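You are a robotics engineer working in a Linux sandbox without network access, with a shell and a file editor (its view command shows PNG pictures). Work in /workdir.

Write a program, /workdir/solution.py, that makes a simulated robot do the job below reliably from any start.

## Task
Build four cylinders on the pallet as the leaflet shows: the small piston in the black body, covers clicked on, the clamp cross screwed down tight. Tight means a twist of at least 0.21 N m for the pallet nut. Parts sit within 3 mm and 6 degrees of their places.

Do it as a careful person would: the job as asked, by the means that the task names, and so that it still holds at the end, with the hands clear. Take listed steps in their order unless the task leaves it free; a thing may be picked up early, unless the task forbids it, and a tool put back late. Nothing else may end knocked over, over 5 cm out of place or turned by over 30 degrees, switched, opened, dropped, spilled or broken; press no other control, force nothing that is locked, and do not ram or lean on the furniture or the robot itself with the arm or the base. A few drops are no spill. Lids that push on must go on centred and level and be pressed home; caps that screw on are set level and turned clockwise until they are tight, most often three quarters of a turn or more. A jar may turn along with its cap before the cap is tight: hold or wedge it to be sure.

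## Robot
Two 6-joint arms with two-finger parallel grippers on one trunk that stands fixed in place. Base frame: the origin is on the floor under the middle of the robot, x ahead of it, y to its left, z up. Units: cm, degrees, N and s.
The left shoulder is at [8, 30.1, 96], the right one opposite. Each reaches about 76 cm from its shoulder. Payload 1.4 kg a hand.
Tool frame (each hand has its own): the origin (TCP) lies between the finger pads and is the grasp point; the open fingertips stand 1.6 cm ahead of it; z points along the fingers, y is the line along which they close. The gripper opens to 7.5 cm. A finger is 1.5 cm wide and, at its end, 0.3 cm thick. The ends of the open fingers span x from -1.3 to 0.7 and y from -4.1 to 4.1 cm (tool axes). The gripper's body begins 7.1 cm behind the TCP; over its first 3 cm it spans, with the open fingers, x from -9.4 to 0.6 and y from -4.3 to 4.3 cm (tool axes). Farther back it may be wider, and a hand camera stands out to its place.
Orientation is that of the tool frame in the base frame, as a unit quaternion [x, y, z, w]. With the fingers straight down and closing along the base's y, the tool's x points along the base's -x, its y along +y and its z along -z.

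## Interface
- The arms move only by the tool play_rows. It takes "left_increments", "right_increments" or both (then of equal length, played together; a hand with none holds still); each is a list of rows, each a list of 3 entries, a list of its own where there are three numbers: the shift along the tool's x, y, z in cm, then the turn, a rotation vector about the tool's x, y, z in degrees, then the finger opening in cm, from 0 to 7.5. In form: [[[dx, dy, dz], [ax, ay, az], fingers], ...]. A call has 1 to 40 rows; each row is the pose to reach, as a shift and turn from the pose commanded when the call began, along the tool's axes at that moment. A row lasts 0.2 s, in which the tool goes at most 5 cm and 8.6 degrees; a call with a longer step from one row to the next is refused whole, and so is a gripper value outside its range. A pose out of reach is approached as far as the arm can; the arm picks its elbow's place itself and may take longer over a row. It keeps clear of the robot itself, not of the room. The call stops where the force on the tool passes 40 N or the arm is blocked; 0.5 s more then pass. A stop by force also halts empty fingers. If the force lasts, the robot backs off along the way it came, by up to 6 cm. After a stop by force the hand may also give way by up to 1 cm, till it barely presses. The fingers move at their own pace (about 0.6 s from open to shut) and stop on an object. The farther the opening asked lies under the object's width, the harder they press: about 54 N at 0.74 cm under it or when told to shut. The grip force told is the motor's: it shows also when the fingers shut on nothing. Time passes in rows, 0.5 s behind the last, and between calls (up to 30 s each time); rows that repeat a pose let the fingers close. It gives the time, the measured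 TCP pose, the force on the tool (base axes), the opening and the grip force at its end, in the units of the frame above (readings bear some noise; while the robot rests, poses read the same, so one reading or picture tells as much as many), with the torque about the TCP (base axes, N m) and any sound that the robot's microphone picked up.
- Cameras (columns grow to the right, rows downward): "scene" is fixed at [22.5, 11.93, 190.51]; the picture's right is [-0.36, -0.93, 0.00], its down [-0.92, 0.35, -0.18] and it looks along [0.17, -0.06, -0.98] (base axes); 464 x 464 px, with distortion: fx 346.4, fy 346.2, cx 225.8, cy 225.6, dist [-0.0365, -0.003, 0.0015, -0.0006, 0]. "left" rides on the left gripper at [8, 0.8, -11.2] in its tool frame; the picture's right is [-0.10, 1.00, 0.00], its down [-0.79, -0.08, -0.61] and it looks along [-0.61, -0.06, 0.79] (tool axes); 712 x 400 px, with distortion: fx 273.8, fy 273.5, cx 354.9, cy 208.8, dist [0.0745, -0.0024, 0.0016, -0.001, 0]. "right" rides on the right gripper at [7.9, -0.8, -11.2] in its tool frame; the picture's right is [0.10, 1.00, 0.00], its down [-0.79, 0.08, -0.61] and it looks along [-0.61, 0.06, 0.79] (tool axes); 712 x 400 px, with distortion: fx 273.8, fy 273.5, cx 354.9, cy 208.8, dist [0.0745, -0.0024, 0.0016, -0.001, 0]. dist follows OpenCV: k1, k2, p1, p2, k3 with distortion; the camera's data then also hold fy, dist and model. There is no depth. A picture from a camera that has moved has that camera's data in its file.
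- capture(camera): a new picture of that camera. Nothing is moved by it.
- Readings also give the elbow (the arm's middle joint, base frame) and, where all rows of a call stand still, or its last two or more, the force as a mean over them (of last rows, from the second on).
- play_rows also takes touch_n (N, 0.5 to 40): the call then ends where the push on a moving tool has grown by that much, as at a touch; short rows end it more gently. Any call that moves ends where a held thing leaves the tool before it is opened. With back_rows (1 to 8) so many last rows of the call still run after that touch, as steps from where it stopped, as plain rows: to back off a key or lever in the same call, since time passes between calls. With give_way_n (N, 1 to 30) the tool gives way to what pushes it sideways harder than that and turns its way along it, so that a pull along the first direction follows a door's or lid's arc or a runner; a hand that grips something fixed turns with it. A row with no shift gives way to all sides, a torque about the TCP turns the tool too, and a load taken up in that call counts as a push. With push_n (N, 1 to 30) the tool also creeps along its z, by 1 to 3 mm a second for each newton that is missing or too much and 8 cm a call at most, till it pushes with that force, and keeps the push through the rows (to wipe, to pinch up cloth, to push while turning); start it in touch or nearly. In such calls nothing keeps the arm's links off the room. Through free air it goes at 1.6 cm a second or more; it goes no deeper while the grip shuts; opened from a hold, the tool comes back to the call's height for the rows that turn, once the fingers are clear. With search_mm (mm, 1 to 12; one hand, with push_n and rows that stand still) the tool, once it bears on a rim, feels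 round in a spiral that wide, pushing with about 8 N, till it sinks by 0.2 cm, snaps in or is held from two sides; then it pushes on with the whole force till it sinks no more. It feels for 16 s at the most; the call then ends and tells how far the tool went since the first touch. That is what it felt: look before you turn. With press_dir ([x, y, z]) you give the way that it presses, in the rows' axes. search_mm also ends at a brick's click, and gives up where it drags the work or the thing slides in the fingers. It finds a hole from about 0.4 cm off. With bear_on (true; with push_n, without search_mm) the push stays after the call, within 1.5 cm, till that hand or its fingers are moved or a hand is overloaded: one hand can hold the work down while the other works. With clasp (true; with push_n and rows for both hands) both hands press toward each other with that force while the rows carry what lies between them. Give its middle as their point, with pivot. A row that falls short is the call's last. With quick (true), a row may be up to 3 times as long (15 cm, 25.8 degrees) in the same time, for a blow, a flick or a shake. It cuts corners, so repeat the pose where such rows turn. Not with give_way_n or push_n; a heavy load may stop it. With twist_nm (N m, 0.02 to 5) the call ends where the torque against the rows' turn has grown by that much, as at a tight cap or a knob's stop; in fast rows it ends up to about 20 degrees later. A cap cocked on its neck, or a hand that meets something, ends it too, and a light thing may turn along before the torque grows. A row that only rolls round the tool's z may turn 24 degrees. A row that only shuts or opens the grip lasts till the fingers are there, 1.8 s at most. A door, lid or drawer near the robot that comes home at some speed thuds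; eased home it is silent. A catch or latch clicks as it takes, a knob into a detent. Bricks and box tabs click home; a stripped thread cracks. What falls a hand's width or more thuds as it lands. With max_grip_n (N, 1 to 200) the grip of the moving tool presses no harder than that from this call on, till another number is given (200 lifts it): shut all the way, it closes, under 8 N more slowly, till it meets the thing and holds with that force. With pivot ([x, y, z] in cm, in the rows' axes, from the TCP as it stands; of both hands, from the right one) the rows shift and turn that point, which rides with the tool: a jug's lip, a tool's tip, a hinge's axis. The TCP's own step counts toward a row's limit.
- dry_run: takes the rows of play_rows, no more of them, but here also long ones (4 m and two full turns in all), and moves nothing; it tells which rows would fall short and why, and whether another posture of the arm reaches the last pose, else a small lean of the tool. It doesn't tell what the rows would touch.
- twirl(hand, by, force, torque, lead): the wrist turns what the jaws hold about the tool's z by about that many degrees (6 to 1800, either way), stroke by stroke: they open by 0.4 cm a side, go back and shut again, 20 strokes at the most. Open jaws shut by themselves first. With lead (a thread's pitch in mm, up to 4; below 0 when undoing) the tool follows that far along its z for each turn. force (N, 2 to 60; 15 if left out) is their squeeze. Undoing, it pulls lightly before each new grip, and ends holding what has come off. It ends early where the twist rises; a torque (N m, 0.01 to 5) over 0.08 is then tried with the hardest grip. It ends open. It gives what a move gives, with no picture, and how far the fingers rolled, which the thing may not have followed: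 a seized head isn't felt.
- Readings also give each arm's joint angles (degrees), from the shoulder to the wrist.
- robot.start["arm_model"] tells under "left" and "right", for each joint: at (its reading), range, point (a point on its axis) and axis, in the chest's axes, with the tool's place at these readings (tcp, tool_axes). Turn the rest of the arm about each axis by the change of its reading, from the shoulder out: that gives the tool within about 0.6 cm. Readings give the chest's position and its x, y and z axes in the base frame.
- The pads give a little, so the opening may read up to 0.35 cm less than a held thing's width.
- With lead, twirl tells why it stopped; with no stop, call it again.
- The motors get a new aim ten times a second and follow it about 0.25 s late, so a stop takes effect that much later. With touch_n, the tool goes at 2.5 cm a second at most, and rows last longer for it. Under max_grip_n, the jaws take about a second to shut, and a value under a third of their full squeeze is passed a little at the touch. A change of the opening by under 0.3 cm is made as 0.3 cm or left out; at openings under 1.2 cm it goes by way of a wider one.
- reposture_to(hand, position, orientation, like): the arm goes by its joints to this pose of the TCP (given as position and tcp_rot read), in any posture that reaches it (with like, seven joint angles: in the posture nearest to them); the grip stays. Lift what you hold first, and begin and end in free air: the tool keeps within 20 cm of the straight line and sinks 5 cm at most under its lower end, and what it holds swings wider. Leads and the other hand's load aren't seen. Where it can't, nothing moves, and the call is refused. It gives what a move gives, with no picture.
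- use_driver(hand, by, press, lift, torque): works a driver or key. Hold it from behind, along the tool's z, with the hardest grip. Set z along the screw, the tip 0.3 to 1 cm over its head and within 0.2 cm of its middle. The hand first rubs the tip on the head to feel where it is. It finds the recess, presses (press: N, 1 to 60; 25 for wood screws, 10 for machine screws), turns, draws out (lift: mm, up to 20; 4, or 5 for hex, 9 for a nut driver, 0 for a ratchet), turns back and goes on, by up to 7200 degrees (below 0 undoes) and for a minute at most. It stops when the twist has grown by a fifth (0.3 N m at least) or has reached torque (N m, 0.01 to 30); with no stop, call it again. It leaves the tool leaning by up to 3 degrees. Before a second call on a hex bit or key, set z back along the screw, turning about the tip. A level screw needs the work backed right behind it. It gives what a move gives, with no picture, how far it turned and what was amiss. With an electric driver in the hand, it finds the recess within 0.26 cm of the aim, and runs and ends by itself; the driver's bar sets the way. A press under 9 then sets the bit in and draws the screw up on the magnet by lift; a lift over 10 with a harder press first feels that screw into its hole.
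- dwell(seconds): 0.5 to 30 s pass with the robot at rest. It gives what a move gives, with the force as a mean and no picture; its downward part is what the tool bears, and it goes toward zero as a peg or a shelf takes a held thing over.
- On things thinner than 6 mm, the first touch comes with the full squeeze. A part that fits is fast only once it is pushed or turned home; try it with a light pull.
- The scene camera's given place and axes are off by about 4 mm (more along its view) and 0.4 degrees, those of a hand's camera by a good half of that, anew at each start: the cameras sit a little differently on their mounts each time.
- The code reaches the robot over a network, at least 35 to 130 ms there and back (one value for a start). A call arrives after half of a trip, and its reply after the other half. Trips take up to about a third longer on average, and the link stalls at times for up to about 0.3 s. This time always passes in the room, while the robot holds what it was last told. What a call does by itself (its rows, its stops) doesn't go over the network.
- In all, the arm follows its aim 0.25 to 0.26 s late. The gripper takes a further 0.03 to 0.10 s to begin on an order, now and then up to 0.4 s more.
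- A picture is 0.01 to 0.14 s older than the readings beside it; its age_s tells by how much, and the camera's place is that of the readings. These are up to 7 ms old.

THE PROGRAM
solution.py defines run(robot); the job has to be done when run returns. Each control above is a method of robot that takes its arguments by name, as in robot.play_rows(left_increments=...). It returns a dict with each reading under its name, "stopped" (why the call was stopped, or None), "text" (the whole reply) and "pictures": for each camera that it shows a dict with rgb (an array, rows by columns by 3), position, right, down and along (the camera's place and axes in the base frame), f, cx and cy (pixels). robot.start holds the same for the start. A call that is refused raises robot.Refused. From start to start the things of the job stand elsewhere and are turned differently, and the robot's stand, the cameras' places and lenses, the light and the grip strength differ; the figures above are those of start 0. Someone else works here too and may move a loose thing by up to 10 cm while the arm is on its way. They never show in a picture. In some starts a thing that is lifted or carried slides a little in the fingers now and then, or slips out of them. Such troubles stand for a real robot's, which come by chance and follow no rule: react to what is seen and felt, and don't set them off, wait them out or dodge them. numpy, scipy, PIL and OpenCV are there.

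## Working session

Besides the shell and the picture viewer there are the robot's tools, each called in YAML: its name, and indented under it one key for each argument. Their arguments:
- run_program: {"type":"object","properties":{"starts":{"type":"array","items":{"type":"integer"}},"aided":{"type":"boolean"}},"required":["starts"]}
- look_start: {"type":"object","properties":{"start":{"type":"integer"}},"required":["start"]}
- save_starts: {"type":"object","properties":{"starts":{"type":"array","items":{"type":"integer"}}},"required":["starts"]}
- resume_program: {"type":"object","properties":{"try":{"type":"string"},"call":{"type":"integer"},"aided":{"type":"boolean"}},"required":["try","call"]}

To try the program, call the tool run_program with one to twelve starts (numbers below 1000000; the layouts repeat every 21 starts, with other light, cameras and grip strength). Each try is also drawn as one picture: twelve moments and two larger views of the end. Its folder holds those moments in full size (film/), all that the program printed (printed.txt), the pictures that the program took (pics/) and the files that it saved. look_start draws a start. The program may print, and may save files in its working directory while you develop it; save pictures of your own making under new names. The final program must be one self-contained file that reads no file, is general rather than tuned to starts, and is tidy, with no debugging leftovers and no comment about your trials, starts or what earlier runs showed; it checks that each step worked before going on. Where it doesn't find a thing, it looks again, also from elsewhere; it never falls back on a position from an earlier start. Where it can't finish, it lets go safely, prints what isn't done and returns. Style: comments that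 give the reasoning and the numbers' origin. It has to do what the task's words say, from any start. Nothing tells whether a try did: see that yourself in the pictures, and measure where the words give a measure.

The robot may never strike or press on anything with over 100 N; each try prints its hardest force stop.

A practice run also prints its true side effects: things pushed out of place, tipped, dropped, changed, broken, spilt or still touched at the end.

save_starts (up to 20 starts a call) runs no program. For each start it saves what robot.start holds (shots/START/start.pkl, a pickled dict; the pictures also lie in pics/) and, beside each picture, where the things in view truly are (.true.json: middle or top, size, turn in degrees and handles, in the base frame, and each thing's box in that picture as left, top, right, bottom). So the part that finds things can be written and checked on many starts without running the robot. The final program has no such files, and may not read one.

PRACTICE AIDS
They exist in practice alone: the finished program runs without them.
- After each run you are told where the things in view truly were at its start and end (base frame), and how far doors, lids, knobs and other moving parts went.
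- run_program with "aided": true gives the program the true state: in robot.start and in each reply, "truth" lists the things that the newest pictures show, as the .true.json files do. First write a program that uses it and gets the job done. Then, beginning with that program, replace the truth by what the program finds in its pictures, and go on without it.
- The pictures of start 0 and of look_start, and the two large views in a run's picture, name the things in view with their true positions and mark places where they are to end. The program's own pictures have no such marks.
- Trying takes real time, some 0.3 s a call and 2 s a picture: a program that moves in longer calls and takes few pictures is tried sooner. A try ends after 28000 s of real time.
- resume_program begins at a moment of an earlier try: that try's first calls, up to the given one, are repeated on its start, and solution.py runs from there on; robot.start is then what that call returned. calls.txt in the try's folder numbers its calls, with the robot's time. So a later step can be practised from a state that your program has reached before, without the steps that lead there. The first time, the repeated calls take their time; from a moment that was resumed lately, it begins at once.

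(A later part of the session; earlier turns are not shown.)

run_program:
  starts: [2180,2181,2182,2183,2184,2185,2187,2188,2189,2190,2191,2192]
  aided: false

```text
start 2180: the program ran to its end; ended at 826 s after 644 calls; force stops 0; side effects: none; picture: runs/042_start2180/film.png
truly, at the start (base frame, cm): cylinder pallet middle [50.0, 37.1, 78.0], turned 118.0 degrees; cylinder body middle [35.0, 28.9, 75.6], turned -136.0 degrees; large piston middle [58.8, 13.6, 76.3], turned 51.0 degrees; return spring middle [25.9, -15.4, 74.8], turned 29.0 degrees; cylinder body middle [42.6, 22.8, 75.6], turned 174.0 degrees; small piston middle [32.4, -9.7, 76.3], turned -5.0 degrees; return spring middle [31.9, 6.0, 74.8], turned 67.0 degrees; cylinder body middle [23.6, 28.1, 75.6], turned 166.0 degrees; large piston middle [27.0, -9.5, 76.3], turned 68.0 degrees; return spring middle [43.6, -8.9, 74.8], turned 90.0 degrees; cylinder body middle [56.8, 20.9, 75.6], turned 48.0 degrees; large piston middle [36.0, -14.5, 76.3], turned -57.0 degrees; return spring middle [49.3, -8.4, 74.8], turned -151.0 degrees; clamp cross middle [42.6, -27.6, 75.1], turned 94.0 degrees; cylinder cover middle [32.1, 18.7, 74.7], turned 114.0 degrees; cylinder cover middle [28.0, 41.8, 74.7], turned -160.0 degrees
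truly, at the end (base frame, cm): cylinder pallet middle [46.5, 7.0, 79.0], turned -90.0 degrees; cylinder body middle [43.1, 3.6, 77.4], turned -138.0 degrees; large piston middle [43.1, 3.6, 78.5], turned 34.0 degrees; cylinder body middle [49.8, 3.5, 77.4], turned 152.0 degrees; small piston middle [49.8, 3.6, 78.5], turned 20.0 degrees; cylinder body middle [43.2, 10.4, 77.4], turned -149.0 degrees; large piston middle [49.9, 10.3, 78.5], turned 102.0 degrees; cylinder body middle [50.0, 10.3, 77.4], turned 78.0 degrees; large piston middle [43.2, 10.4, 78.5], turned -28.0 degrees; clamp cross middle [46.4, 7.0, 81.1], turned 89.0 degrees; cylinder cover middle [50.0, 10.3, 79.2], turned 133.0 degrees; cylinder cover middle [49.8, 3.5, 79.2], turned 125.0 degrees; cylinder cover middle [43.2, 10.4, 79.2], turned -53.0 degrees; cylinder cover middle [43.1, 3.6, 79.2], turned 87.0 degrees; pallet nut middle [46.5, 7.0, 83.5], turned 52.0 degrees; green patch lead middle [45.4, 68.0, 74.3]
The four cylinders are built: 4 clicks were heard, and the nut took 0.41 N m.

start 2181: the program ran to its end; ended at 1119 s after 923 calls; force stops 0; side effects: none; picture: runs/042_start2181/film.png
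truly, at the start (base frame, cm): cylinder pallet middle [53.3, 28.3, 78.0], turned 91.0 degrees; cylinder body middle [40.1, 22.7, 75.6], turned 18.0 degrees; large piston middle [36.9, -10.5, 76.3], turned -7.0 degrees; return spring middle [35.5, 15.3, 74.8], turned 138.0 degrees; cylinder body middle [62.0, 12.6, 75.6], turned 41.0 degrees; small piston middle [38.6, 8.4, 76.3], turned -74.0 degrees; return spring middle [48.6, -10.4, 74.8], turned -3.0 degrees; cylinder body middle [61.1, 44.9, 75.6], turned -112.0 degrees; large piston middle [48.6, -6.2, 76.3], turned 21.0 degrees; return spring middle [33.9, -4.7, 74.8], turned -106.0 degrees; cylinder body middle [34.8, 39.5, 75.6], turned -164.0 degrees; large piston middle [56.7, -9.8, 76.3], turned -116.0 degrees; return spring middle [39.5, -27.2, 74.8], turned -111.0 degrees; clamp cross middle [57.8, -25.2, 75.1], turned -19.0 degrees; cylinder cover middle [33.0, -17.0, 74.7], turned 165.0 degrees; cylinder cover middle [46.1, -23.6, 74.7], turned -38.0 degrees
truly, at the end (base frame, cm): cylinder pallet middle [51.5, 7.0, 79.0], turned -90.0 degrees; cylinder body middle [48.1, 3.6, 77.4], turned 28.0 degrees; large piston middle [54.9, 10.3, 78.5], turned 23.0 degrees; cylinder body middle [54.9, 3.6, 77.4], turned 20.0 degrees; small piston middle [55.0, 3.6, 78.5], turned -70.0 degrees; cylinder body middle [48.2, 10.4, 77.4], turned -152.0 degrees; large piston middle [48.2, 10.4, 78.5], turned 35.0 degrees; cylinder body middle [54.9, 10.3, 77.4], turned -155.0 degrees; large piston middle [48.1, 3.5, 78.5], turned -97.0 degrees; clamp cross middle [51.5, 6.9, 81.1], turned -1.0 degrees; cylinder cover middle [54.9, 10.3, 79.2], turned -135.0 degrees; cylinder cover middle [48.1, 3.6, 79.2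], turned -9.0 degrees; cylinder cover middle [54.9, 3.6, 79.2], turned -8.0 degrees; cylinder cover middle [48.2, 10.4, 79.2], turned 42.0 degrees; pallet nut middle [51.5, 7.0, 83.5], turned 109.0 degrees; yellow patch lead middle [34.0, 68.0, 74.3]
The four cylinders are built: 4 clicks were heard, and the nut took 0.41 N m.

start 2182: the program ran to its end; ended at 950 s after 750 calls; force stops 0; side effects: none; picture: runs/042_start2182/film.png
truly, at the start (base frame, cm): cylinder pallet middle [54.7, 48.5, 78.0], turned -55.0 degrees; cylinder body middle [56.0, 28.8, 75.6], turned 4.0 degrees; large piston middle [45.7, -15.8, 76.3], turned -25.0 degrees; return spring middle [54.7, -5.3, 74.8], turned -167.0 degrees; cylinder body middle [39.9, 26.6, 75.6], turned -72.0 degrees; small piston middle [45.2, -30.1, 76.3], turned 174.0 degrees; return spring middle [39.3, 12.1, 74.8], turned 178.0 degrees; cylinder body middle [30.9, 43.1, 75.6], turned 134.0 degrees; large piston middle [65.1, -20.8, 76.3], turned 160.0 degrees; return spring middle [65.0, -16.6, 74.8], turned 71.0 degrees; cylinder body middle [32.3, 9.0, 75.6], turned -174.0 degrees; large piston middle [39.8, -15.7, 76.3], turned -142.0 degrees; return spring middle [38.6, -29.7, 74.8], turned 108.0 degrees; clamp cross middle [54.1, -13.8, 75.1], turned 92.0 degrees; cylinder cover middle [35.1, 0.7, 74.7], turned 81.0 degrees; cylinder cover middle [33.0, -8.2, 74.7], turned 46.0 degrees
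truly, at the end (base frame, cm): cylinder pallet middle [51.5, 12.0, 79.0], turned -90.0 degrees; cylinder body middle [54.9, 15.4, 77.4], turned 19.0 degrees; large piston middle [48.1, 15.3, 78.5], turned 0.0 degrees; cylinder body middle [54.9, 8.6, 77.4], turned -90.0 degrees; small piston middle [54.8, 8.6, 78.5], turned -146.0 degrees; cylinder body middle [48.1, 15.4, 77.4], turned 84.0 degrees; large piston middle [48.2, 8.6, 78.5], turned -171.0 degrees; cylinder body middle [48.2, 8.6, 77.4], turned 172.0 degrees; large piston middle [54.9, 15.4, 78.5], turned -111.0 degrees; clamp cross middle [51.5, 12.0, 81.1], turned 90.0 degrees; cylinder cover middle [54.9, 15.4, 79.2], turned 132.0 degrees; cylinder cover middle [54.9, 8.6, 79.2], turned 76.0 degrees; cylinder cover middle [48.2, 8.6, 79.2], turned -129.0 degrees; cylinder cover middle [48.1, 15.4, 79.2], turned -103.0 degrees; pallet nut middle [51.5, 12.0, 83.5], turned 35.0 degrees; green patch lead middle [50.4, 73.0, 74.3]
The four cylinders are built: 4 clicks were heard, and the nut took 0.41 N m.

start 2183: the program ran to its end; ended at 952 s after 740 calls; force stops 0; side effects: none; picture: runs/042_start2183/film.png
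truly, at the start (base frame, cm): cylinder pallet middle [60.3, 42.5, 78.0], turned 80.0 degrees; cylinder body middle [34.5, 45.0, 75.6], turned 141.0 degrees; large piston middle [42.3, -20.6, 76.3], turned -133.0 degrees; return spring middle [57.5, -27.2, 74.8], turned 127.0 degrees; cylinder body middle [58.8, 25.9, 75.6], turned -147.0 degrees; small piston middle [42.6, -25.5, 76.3], turned -134.0 degrees; return spring middle [30.4, -9.7, 74.8], turned 178.0 degrees; cylinder body middle [47.4, 31.1, 75.6], turned -134.0 degrees; large piston middle [57.7, -9.5, 76.3], turned -163.0 degrees; return spring middle [54.5, -17.0, 74.8], turned -158.0 degrees; cylinder body middle [30.5, 10.7, 75.6], turned 70.0 degrees; large piston middle [41.0, 7.8, 76.3], turned -81.0 degrees; return spring middle [56.1, -20.7, 74.8], turned -112.0 degrees; clamp cross middle [39.4, -10.6, 75.1], turned 115.0 degrees; cylinder cover middle [33.8, 0.7, 74.7], turned -77.0 degrees; cylinder cover middle [60.7, 18.6, 74.7], turned -152.0 degrees
truly, at the end (base frame, cm): cylinder pallet middle [51.5, 7.0, 79.0], turned -90.0 degrees; cylinder body middle [54.9, 10.4, 77.4], turned 116.0 degrees; large piston middle [48.0, 3.7, 78.5], turned -109.0 degrees; cylinder body middle [54.8, 3.6, 77.4], turned -174.0 degrees; small piston middle [54.8, 3.6, 78.5], turned -105.0 degrees; cylinder body middle [48.1, 10.4, 77.4], turned -164.0 degrees; large piston middle [48.2, 10.4, 78.5], turned -139.0 degrees; cylinder body middle [48.1, 3.6, 77.4], turned 50.0 degrees; clamp cross middle [51.5, 7.0, 81.1], turned 179.0 degrees; cylinder cover middle [54.8, 3.6, 79.2], turned -63.0 degrees; cylinder cover middle [48.1, 3.6, 79.2], turned -159.0 degrees; cylinder cover middle [54.9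, 10.4, 79.2], turned -179.0 degrees; cylinder cover middle [48.1, 10.4, 79.2], turned -90.0 degrees; pallet nut middle [51.5, 7.0, 83.5], turned 179.0 degrees; yellow patch lead middle [34.0, 68.0, 74.3]; green patch lead middle [50.4, 68.0, 74.3]
The four cylinders are built: 4 clicks were heard, and the nut took 0.38 N m.

start 2184: the program ran to its end; ended at 911 s after 692 calls; force stops 0; side effects: none; picture: runs/042_start2184/film.png
truly, at the start (base frame, cm): cylinder pallet middle [58.7, 44.2, 78.0], turned 17.0 degrees; cylinder body middle [35.8, 37.7, 75.6], turned -153.0 degrees; large piston middle [51.9, -32.7, 76.3], turned -146.0 degrees; return spring middle [36.0, -24.6, 74.8], turned -107.0 degrees; cylinder body middle [61.1, 28.0, 75.6], turned -14.0 degrees; small piston middle [44.5, -23.7, 76.3], turned 100.0 degrees; return spring middle [64.9, -19.4, 74.8], turned -88.0 degrees; cylinder body middle [29.3, 57.8, 75.6], turned -97.0 degrees; large piston middle [46.4, -9.7, 76.3], turned -125.0 degrees; return spring middle [40.2, -27.4, 74.8], turned 115.0 degrees; cylinder body middle [44.1, 53.0, 75.6], turned -168.0 degrees; large piston middle [39.6, -18.5, 76.3], turned 65.0 degrees; return spring middle [29.2, -23.9, 74.8], turned 2.0 degrees; clamp cross middle [54.8, -15.8, 75.1], turned -177.0 degrees; cylinder cover middle [44.1, 28.6, 74.7], turned 111.0 degrees; cylinder cover middle [55.9, -0.4, 74.7], turned 9.0 degrees
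truly, at the end (base frame, cm): cylinder pallet middle [51.5, 12.0, 79.0], turned -90.0 degrees; cylinder body middle [54.9, 15.3, 77.4], turned -146.0 degrees; large piston middle [48.0, 8.6, 78.5], turned -95.0 degrees; cylinder body middle [54.9, 8.5, 77.4], turned -40.0 degrees; cylinder body middle [48.1, 15.3, 77.4], turned -171.0 degrees; large piston middle [54.9, 15.3, 78.5], turned -95.0 degrees; cylinder body middle [48.0, 8.6, 77.4], turned 162.0 degrees; large piston middle [48.1, 15.3, 78.5], turned 101.0 degrees; clamp cross middle [51.5, 12.0, 81.1], turned 179.0 degrees; cylinder cover middle [54.9, 8.5, 79.2], turned 86.0 degrees; cylinder cover middle [48.0, 8.6, 79.2], turned -26.0 degrees; cylinder cover middle [48.1, 15.3, 79.2], turned -58.0 degrees; cylinder cover middle [54.9, 15.3, 79.2], turned 23.0 degrees; pallet nut middle [51.5, 12.0, 83.5], turned 90.0 degrees; yellow patch lead middle [34.0, 73.0, 74.3]; green patch lead middle [50.4, 73.0, 74.3]
The four cylinders are built: 4 clicks were heard, and the nut took 0.38 N m.

start 2185: the program ran to its end; ended at 1003 s after 806 calls; force stops 0; side effects: none; picture: runs/042_start2185/film.png
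truly, at the start (base frame, cm): cylinder pallet middle [56.9, 26.0, 78.0], turned 94.0 degrees; cylinder body middle [44.6, 35.3, 75.6], turned 94.0 degrees; large piston middle [42.3, -32.3, 76.3], turned -118.0 degrees; return spring middle [33.7, -32.3, 74.8], turned 137.0 degrees; cylinder body middle [43.4, 22.6, 75.6], turned 54.0 degrees; small piston middle [41.3, 14.1, 76.3], turned 121.0 degrees; return spring middle [46.9, -0.9, 74.8], turned 4.0 degrees; cylinder body middle [62.5, 38.6, 75.6], turned 81.0 degrees; large piston middle [52.2, -42.8, 76.3], turned -156.0 degrees; return spring middle [39.6, -27.8, 74.8], turned 13.0 degrees; cylinder body middle [68.3, 4.4, 75.6], turned -68.0 degrees; large piston middle [44.3, -41.1, 76.3], turned -149.0 degrees; return spring middle [38.2, -35.4, 74.8], turned -87.0 degrees; clamp cross middle [62.0, -24.1, 75.1], turned -141.0 degrees; cylinder cover middle [49.8, 41.8, 74.7], turned 107.0 degrees; cylinder cover middle [43.0, -7.4, 74.7], turned -166.0 degrees
truly, at the end (base frame, cm): cylinder pallet middle [56.5, 2.0, 79.0], turned -90.0 degrees; cylinder body middle [53.1, -1.4, 77.4], turned 84.0 degrees; large piston middle [53.1, -1.4, 78.5], turned -83.0 degrees; cylinder body middle [59.9, -1.4, 77.4], turned 68.0 degrees; small piston middle [59.8, -1.4, 78.5], turned 97.0 degrees; cylinder body middle [53.2, 5.3, 77.4], turned 47.0 degrees; large piston middle [60.0, 5.3, 78.5], turned -97.0 degrees; cylinder body middle [60.0, 5.3, 77.4], turned -114.0 degrees; large piston middle [53.2, 5.3, 78.5], turned -99.0 degrees; clamp cross middle [56.5, 1.9, 81.1], turned -91.0 degrees; cylinder cover middle [59.9, -1.4, 79.2], turned 62.0 degrees; cylinder cover middle [60.0, 5.3, 79.2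], turned -162.0 degrees; cylinder cover middle [53.1, -1.4, 79.2], turned 18.0 degrees; cylinder cover middle [53.2, 5.3, 79.2], turned 121.0 degrees; pallet nut middle [56.5, 2.0, 83.5], turned 134.0 degrees; green patch lead middle [55.4, 63.0, 74.3]
The four cylinders are built: 4 clicks were heard, and the nut took 0.46 N m.

start 2187: the program ran to its end; ended at 901 s after 694 calls; force stops 0; side effects: none; picture: runs/042_start2187/film.png
truly, at the start (base frame, cm): cylinder pallet middle [49.6, 34.1, 78.0], turned -9.0 degrees; cylinder body middle [60.1, 12.2, 75.6], turned -116.0 degrees; large piston middle [47.1, -28.7, 76.3], turned 154.0 degrees; return spring middle [61.0, 0.8, 74.8], turned -91.0 degrees; cylinder body middle [29.0, -12.3, 75.6], turned -146.0 degrees; small piston middle [30.1, -1.4, 76.3], turned 165.0 degrees; return spring middle [41.4, -28.2, 74.8], turned -150.0 degrees; cylinder body middle [32.6, 15.9, 75.6], turned 112.0 degrees; large piston middle [32.6, -20.7, 76.3], turned 96.0 degrees; return spring middle [37.4, 1.8, 74.8], turned 152.0 degrees; cylinder body middle [31.2, 8.2, 75.6], turned 74.0 degrees; large piston middle [37.5, 7.3, 76.3], turned -46.0 degrees; return spring middle [24.8, -18.7, 74.8], turned 63.0 degrees; clamp cross middle [44.5, -17.7, 75.1], turned -113.0 degrees; cylinder cover middle [22.9, 1.0, 74.7], turned 106.0 degrees; cylinder cover middle [33.7, 34.1, 74.7], turned -118.0 degrees
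truly, at the end (base frame, cm): cylinder pallet middle [46.5, 2.0, 79.0], turned -90.0 degrees; cylinder body middle [43.0, -1.4, 77.4], turned -103.0 degrees; large piston middle [43.0, -1.4, 78.5], turned -171.0 degrees; cylinder body middle [49.9, -1.4, 77.4], turned -121.0 degrees; small piston middle [49.9, -1.5, 78.5], turned 149.0 degrees; cylinder body middle [43.2, 5.4, 77.4], turned 100.0 degrees; large piston middle [43.1, 5.5, 78.5], turned 119.0 degrees; cylinder body middle [50.0, 5.4, 77.4], turned 123.0 degrees; large piston middle [50.0, 5.4, 78.5], turned -42.0 degrees; clamp cross middle [46.5, 2.0, 81.1], turned -91.0 degrees; cylinder cover middle [43.2, 5.4, 79.2], turned 120.0 degrees; cylinder cover middle [50.0, 5.4, 79.2], turned -128.0 degrees; cylinder cover middle [43.0, -1.4, 79.2], turned 29.0 degrees; cylinder cover middle [49.9, -1.4, 79.2], turned 77.0 degrees; pallet nut middle [46.5, 2.0, 83.5], turned -92.0 degrees; yellow patch lead middle [29.0, 63.0, 74.3]
The four cylinders are built: 4 clicks were heard, and the nut took 0.41 N m.

start 2188: the program ran to its end; ended at 922 s after 704 calls; force stops 0; side effects: none; picture: runs/042_start2188/film.png
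truly, at the start (base frame, cm): cylinder pallet middle [60.0, 34.8, 78.0], turned 105.0 degrees; cylinder body middle [61.7, 53.5, 75.6], turned 37.0 degrees; large piston middle [71.9, -19.0, 76.3], turned -19.0 degrees; return spring middle [36.9, 23.5, 74.8], turned 81.0 degrees; cylinder body middle [39.5, 44.6, 75.6], turned -10.0 degrees; small piston middle [47.6, -6.1, 76.3], turned 97.0 degrees; return spring middle [39.8, -8.6, 74.8], turned -121.0 degrees; cylinder body middle [46.3, 36.1, 75.6], turned -79.0 degrees; large piston middle [38.7, 5.5, 76.3], turned -28.0 degrees; return spring middle [45.5, -20.3, 74.8], turned -109.0 degrees; cylinder body middle [50.3, 51.4, 75.6], turned 64.0 degrees; large piston middle [34.2, -8.7, 76.3], turned -50.0 degrees; return spring middle [54.8, -29.4, 74.8], turned -82.0 degrees; clamp cross middle [61.6, -6.7, 75.1], turned -115.0 degrees; cylinder cover middle [41.2, 16.5, 74.7], turned -50.0 degrees; cylinder cover middle [35.8, 35.8, 74.7], turned -121.0 degrees
truly, at the end (base frame, cm): cylinder pallet middle [56.5, 12.0, 79.0], turned -90.0 degrees; cylinder body middle [53.1, 8.6, 77.4], turned 7.0 degrees; large piston middle [53.2, 15.4, 78.5], turned 16.0 degrees; cylinder body middle [59.9, 8.5, 77.4], turned -73.0 degrees; cylinder body middle [53.2, 15.4, 77.4], turned -115.0 degrees; large piston middle [53.0, 8.6, 78.5], turned -18.0 degrees; cylinder body middle [59.9, 15.4, 77.4], turned 52.0 degrees; large piston middle [59.9, 15.4, 78.5], turned -11.0 degrees; clamp cross middle [56.5, 12.0, 81.1], turned -91.0 degrees; cylinder cover middle [59.9, 8.5, 79.2], turned -56.0 degrees; cylinder cover middle [53.2, 15.4, 79.2], turned -146.0 degrees; cylinder cover middle [59.9, 15.4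, 79.2], turned 36.0 degrees; cylinder cover middle [53.1, 8.6, 79.2], turned 119.0 degrees; pallet nut middle [56.5, 12.0, 83.5], turned 163.0 degrees; yellow patch lead middle [39.0, 73.0, 74.3]; green patch lead middle [47.2, 73.0, 74.3]
The four cylinders are built: 4 clicks were heard, and the nut took 0.40 N m.

start 2189: the program ran to its end; ended at 921 s after 709 calls; force stops 0; side effects: none; picture: runs/042_start2189/film.png
truly, at the start (base frame, cm): cylinder pallet middle [62.8, 30.2, 78.0], turned -93.0 degrees; cylinder body middle [43.0, 9.0, 75.6], turned -168.0 degrees; large piston middle [80.3, -23.0, 76.3], turned 167.0 degrees; return spring middle [51.4, -11.7, 74.8], turned 166.0 degrees; cylinder body middle [44.0, 41.7, 75.6], turned 100.0 degrees; small piston middle [41.5, -33.7, 76.3], turned -50.0 degrees; return spring middle [49.6, -38.1, 74.8], turned -84.0 degrees; cylinder body middle [49.0, 31.3, 75.6], turned -161.0 degrees; large piston middle [49.1, -32.0, 76.3], turned -17.0 degrees; return spring middle [37.4, 16.5, 74.8], turned -87.0 degrees; cylinder body middle [42.7, 49.7, 75.6], turned 81.0 degrees; large piston middle [36.8, -19.8, 76.3], turned -5.0 degrees; return spring middle [59.5, -30.0, 74.8], turned 145.0 degrees; clamp cross middle [63.8, -15.3, 75.1], turned 96.0 degrees; cylinder cover middle [43.1, 18.9, 74.7], turned -4.0 degrees; cylinder cover middle [34.8, 21.3, 74.7], turned 10.0 degrees
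truly, at the end (base frame, cm): cylinder pallet middle [56.5, 7.0, 79.0], turned -90.0 degrees; cylinder body middle [53.1, 3.6, 77.4], turned -177.0 degrees; large piston middle [53.1, 3.5, 78.5], turned -162.0 degrees; cylinder body middle [59.8, 3.6, 77.4], turned 43.0 degrees; cylinder body middle [53.1, 10.4, 77.4], turned 174.0 degrees; large piston middle [53.1, 10.4, 78.5], turned 28.0 degrees; cylinder body middle [59.9, 10.3, 77.4], turned -23.0 degrees; large piston middle [59.9, 10.3, 78.5], turned 30.0 degrees; clamp cross middle [56.5, 7.0, 81.1], turned 89.0 degrees; cylinder cover middle [53.1, 10.4, 79.2], turned -10.0 degrees; cylinder cover middle [53.1, 3.6, 79.2], turned 26.0 degrees; cylinder cover middle [59.9, 10.3, 79.2], turned 136.0 degrees; cylinder cover middle [59.8, 3.6, 79.2], turned -39.0 degrees; pallet nut middle [56.5, 7.0, 83.5], turned 113.0 degrees; green patch lead middle [55.4, 68.0, 74.3]; yellow plug middle [37.0, 79.0, 74.7], turned 157.0 degrees
The four cylinders are built: 4 clicks were heard, and the nut took 0.38 N m.

start 2190: the program ran to its end; ended at 913 s after 743 calls; force stops 0; side effects: none; picture: runs/042_start2190/film.png
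truly, at the start (base frame, cm): cylinder pallet middle [67.1, 43.3, 78.0], turned 161.0 degrees; cylinder body middle [37.6, 55.0, 75.6], turned -166.0 degrees; large piston middle [47.7, -2.9, 76.3], turned -51.0 degrees; return spring middle [34.7, 16.7, 74.8], turned 40.0 degrees; cylinder body middle [68.8, 21.6, 75.6], turned 153.0 degrees; small piston middle [40.6, 4.4, 76.3], turned 150.0 degrees; return spring middle [39.0, -19.7, 74.8], turned -147.0 degrees; cylinder body middle [48.9, 30.0, 75.6], turned 13.0 degrees; large piston middle [34.7, -22.3, 76.3], turned 171.0 degrees; return spring middle [45.5, -11.6, 74.8], turned 48.0 degrees; cylinder body middle [42.6, 29.3, 75.6], turned -94.0 degrees; large piston middle [33.9, -6.1, 76.3], turned 109.0 degrees; return spring middle [35.1, 3.1, 74.8], turned -85.0 degrees; clamp cross middle [58.0, -7.4, 75.1], turned 124.0 degrees; cylinder cover middle [34.1, 21.9, 74.7], turned 91.0 degrees; cylinder cover middle [42.3, 10.3, 74.7], turned -84.0 degrees
truly, at the end (base frame, cm): cylinder pallet middle [56.5, 12.0, 79.0], turned -90.0 degrees; cylinder body middle [53.1, 8.7, 77.4], turned 154.0 degrees; large piston middle [59.8, 15.5, 78.5], turned -26.0 degrees; cylinder body middle [59.8, 8.7, 77.4], turned 112.0 degrees; cylinder body middle [53.1, 15.5, 77.4], turned -6.0 degrees; large piston middle [53.1, 8.7, 78.5], turned -148.0 degrees; cylinder body middle [59.8, 15.5, 77.4], turned -72.0 degrees; large piston middle [53.1, 15.5, 78.5], turned 144.0 degrees; clamp cross middle [56.4, 12.0, 81.1], turned 179.0 degrees; cylinder cover middle [53.1, 15.5, 79.2], turned 87.0 degrees; cylinder cover middle [59.8, 15.5, 79.2], turned -48.0 degrees; cylinder cover middle [59.8, 8.7, 79.2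], turned -78.0 degrees; cylinder cover middle [53.1, 8.7, 79.2], turned -177.0 degrees; pallet nut middle [56.5, 12.0, 83.5], turned 53.0 degrees; yellow patch lead middle [39.0, 73.0, 74.3]; green patch lead middle [47.2, 73.0, 74.3]
The four cylinders are built: 4 clicks were heard, and the nut took 0.45 N m.

start 2191: the program ran to its end; ended at 926 s after 729 calls; force stops 0; side effects: none; picture: runs/042_start2191/film.png
truly, at the start (base frame, cm): cylinder pallet middle [56.6, 42.2, 78.0], turned -127.0 degrees; cylinder body middle [31.7, 29.3, 75.6], turned 3.0 degrees; large piston middle [59.5, 18.9, 76.3], turned 126.0 degrees; return spring middle [34.1, -29.1, 74.8], turned 52.0 degrees; cylinder body middle [34.4, 2.1, 75.6], turned -156.0 degrees; small piston middle [35.7, -22.1, 76.3], turned -52.0 degrees; return spring middle [38.7, 10.2, 74.8], turned 67.0 degrees; cylinder body middle [40.7, 34.7, 75.6], turned -87.0 degrees; large piston middle [38.9, -6.4, 76.3], turned 121.0 degrees; return spring middle [51.5, -24.9, 74.8], turned -20.0 degrees; cylinder body middle [42.9, 23.2, 75.6], turned -78.0 degrees; large piston middle [49.1, -17.6, 76.3], turned 101.0 degrees; return spring middle [29.2, -17.3, 74.8], turned 170.0 degrees; clamp cross middle [58.6, -12.2, 75.1], turned 164.0 degrees; cylinder cover middle [42.0, 45.9, 74.7], turned -47.0 degrees; cylinder cover middle [30.0, 22.8, 74.7], turned 149.0 degrees
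truly, at the end (base frame, cm): cylinder pallet middle [51.5, 7.0, 79.0], turned -90.0 degrees; cylinder body middle [48.1, 3.6, 77.4], turned 43.0 degrees; large piston middle [48.2, 10.3, 78.5], turned 113.0 degrees; cylinder body middle [54.8, 3.5, 77.4], turned -143.0 degrees; small piston middle [54.8, 3.5, 78.5], turned -37.0 degrees; cylinder body middle [48.2, 10.4, 77.4], turned -127.0 degrees; large piston middle [55.0, 10.3, 78.5], turned 151.0 degrees; cylinder body middle [54.9, 10.3, 77.4], turned -48.0 degrees; large piston middle [48.0, 3.5, 78.5], turned 126.0 degrees; clamp cross middle [51.5, 6.9, 81.1], turned 179.0 degrees; cylinder cover middle [54.9, 10.3, 79.2], turned -67.0 degrees; cylinder cover middle [48.1, 3.6, 79.2], turned 123.0 degrees; cylinder cover middle [54.8, 3.5, 79.2], turned 4.0 degrees; cylinder cover middle [48.2, 10.4, 79.2], turned -55.0 degrees; pallet nut middle [51.5, 7.0, 83.5], turned -17.0 degrees; yellow patch lead middle [34.0, 68.0, 74.3]
The four cylinders are built: 4 clicks were heard, and the nut took 0.53 N m.

start 2192: the program ran to its end; ended at 898 s after 688 calls; force stops 0; side effects: none; picture: runs/042_start2192/film.png
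truly, at the start (base frame, cm): cylinder pallet middle [54.5, 32.6, 78.0], turned -105.0 degrees; cylinder body middle [30.9, 44.7, 75.6], turned 163.0 degrees; large piston middle [39.4, -37.1, 76.3], turned -146.0 degrees; return spring middle [28.2, -15.9, 74.8], turned -2.0 degrees; cylinder body middle [35.5, 35.2, 75.6], turned -165.0 degrees; small piston middle [41.9, -5.6, 76.3], turned 43.0 degrees; return spring middle [65.3, -27.9, 74.8], turned 154.0 degrees; cylinder body middle [37.4, 48.1, 75.6], turned 105.0 degrees; large piston middle [60.8, -7.1, 76.3], turned 20.0 degrees; return spring middle [33.9, -4.4, 74.8], turned -34.0 degrees; cylinder body middle [34.8, 1.4, 75.6], turned -79.0 degrees; large piston middle [39.4, -28.1, 76.3], turned 31.0 degrees; return spring middle [27.6, -9.2, 74.8], turned 107.0 degrees; clamp cross middle [55.1, -17.1, 75.1], turned 95.0 degrees; cylinder cover middle [30.3, 18.4, 74.7], turned 136.0 degrees; cylinder cover middle [36.9, -13.2, 74.7], turned -103.0 degrees
truly, at the end (base frame, cm): cylinder pallet middle [51.5, 7.0, 79.0], turned -90.0 degrees; cylinder body middle [48.1, 3.5, 77.4], turned 113.0 degrees; large piston middle [48.1, 3.6, 78.5], turned -96.0 degrees; cylinder body middle [54.9, 3.5, 77.4], turned 155.0 degrees; small piston middle [54.9, 3.5, 78.5], turned 57.0 degrees; large piston middle [48.2, 10.3, 78.5], turned 39.0 degrees; cylinder body middle [55.0, 10.3, 77.4], turned -15.0 degrees; large piston middle [54.9, 10.3, 78.5], turned 70.0 degrees; clamp cross middle [51.6, 7.0, 81.1], turned 89.0 degrees; cylinder cover middle [48.1, 3.5, 79.2], turned 111.0 degrees; cylinder cover middle [54.9, 3.5, 79.2], turned -79.0 degrees; cylinder cover middle [48.2, 10.3, 79.2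], turned -150.0 degrees; cylinder cover middle [55.0, 10.3, 79.2], turned 43.0 degrees; pallet nut middle [51.5, 7.0, 83.5], turned 97.0 degrees; green patch lead middle [42.2, 68.0, 74.3]; green patch lead middle [50.4, 68.0, 74.3]
The four cylinders are built: 4 clicks were heard, and the nut took 0.41 N m.
```

```bash
cd /workdir; cat tmp/thumbs2.py; ls runs/042_start2181; ls runs/042_start2181/pics | wc -l; head -3 runs/042_start2181/calls.txt; for d in runs/042_*; do echo $d $(grep -c -i -e thud -e "left the" $d/calls.txt); done
```

```text
import sys, glob, os, cv2, numpy as np
num = lambda f:int(os.path.basename(f).split('_')[0])
run, out = sys.argv[1], sys.argv[2]
C=21; allrows=[]
for s in sys.argv[3:]:
    fs = sorted([f for f in glob.glob(f'runs/{run}_start{s}/pics/*.png') if 'scene' not in f and num(f) > 50], key=num)
    ns = {num(f) for f in fs}
    fs = [f for f in fs if num(f)+1 not in ns]
    fs = fs[:-16] + fs[-1:]
    tiles=[]
    for f in fs:
        im = cv2.imread(f)[::-1,::-1][100:340,226:486]
        im = (255*(im/255.)**0.75).astype('uint8')
        t = cv2.resize(im,(92,84),interpolation=cv2.INTER_AREA)
        cv2.putText(t,f'{num(f)}{"L" if "left" in f else "R"}',(1,10),0,0.35,(0,255,255),1)
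        tiles.append(t)
    t=np.zeros_like(tiles[0]); cv2.putText(t,s,(5,50),0,0.8,(255,255,255),2); tiles.insert(0,t)
    while len(tiles)%C: tiles.append(np.zeros_like(tiles[0]))
    allrows += [np.hstack(tiles[i:i+C]) for i in range(0,len(tiles),C)]
cv2.imwrite(out,np.vstack(allrows))
calls.txt
film
film.png
pics
printed.txt
solution.py
680
1 1.6 s play_rows
2 3.0 s play_rows
3 5.8 s play_rows
runs/042_start2180 0
runs/042_start2181 0
runs/042_start2182 0
runs/042_start2183 0
runs/042_start2184 0
runs/042_start2185 0
runs/042_start2187 0
runs/042_start2188 0
runs/042_start2189 0
runs/042_start2190 0
runs/042_start2191 0
runs/042_start2192 0
```

```bash
cd /workdir && python tmp/thumbs2.py 042 tmp/a.png 2180 2181 2182 && python tmp/thumbs2.py 042 tmp/b.png 2183 2184 2185 && python tmp/thumbs2.py 042 tmp/c.png 2187 2188 2189 && python tmp/thumbs2.py 042 tmp/d.png 2190 2191 2192; python -c "
import cv2
for n in 'abcd': print(cv2.imread(f'tmp/{n}.png').shape)"
```

```text
(2184, 1932, 3)
(1848, 1932, 3)
(1764, 1932, 3)
(1764, 1932, 3)
```

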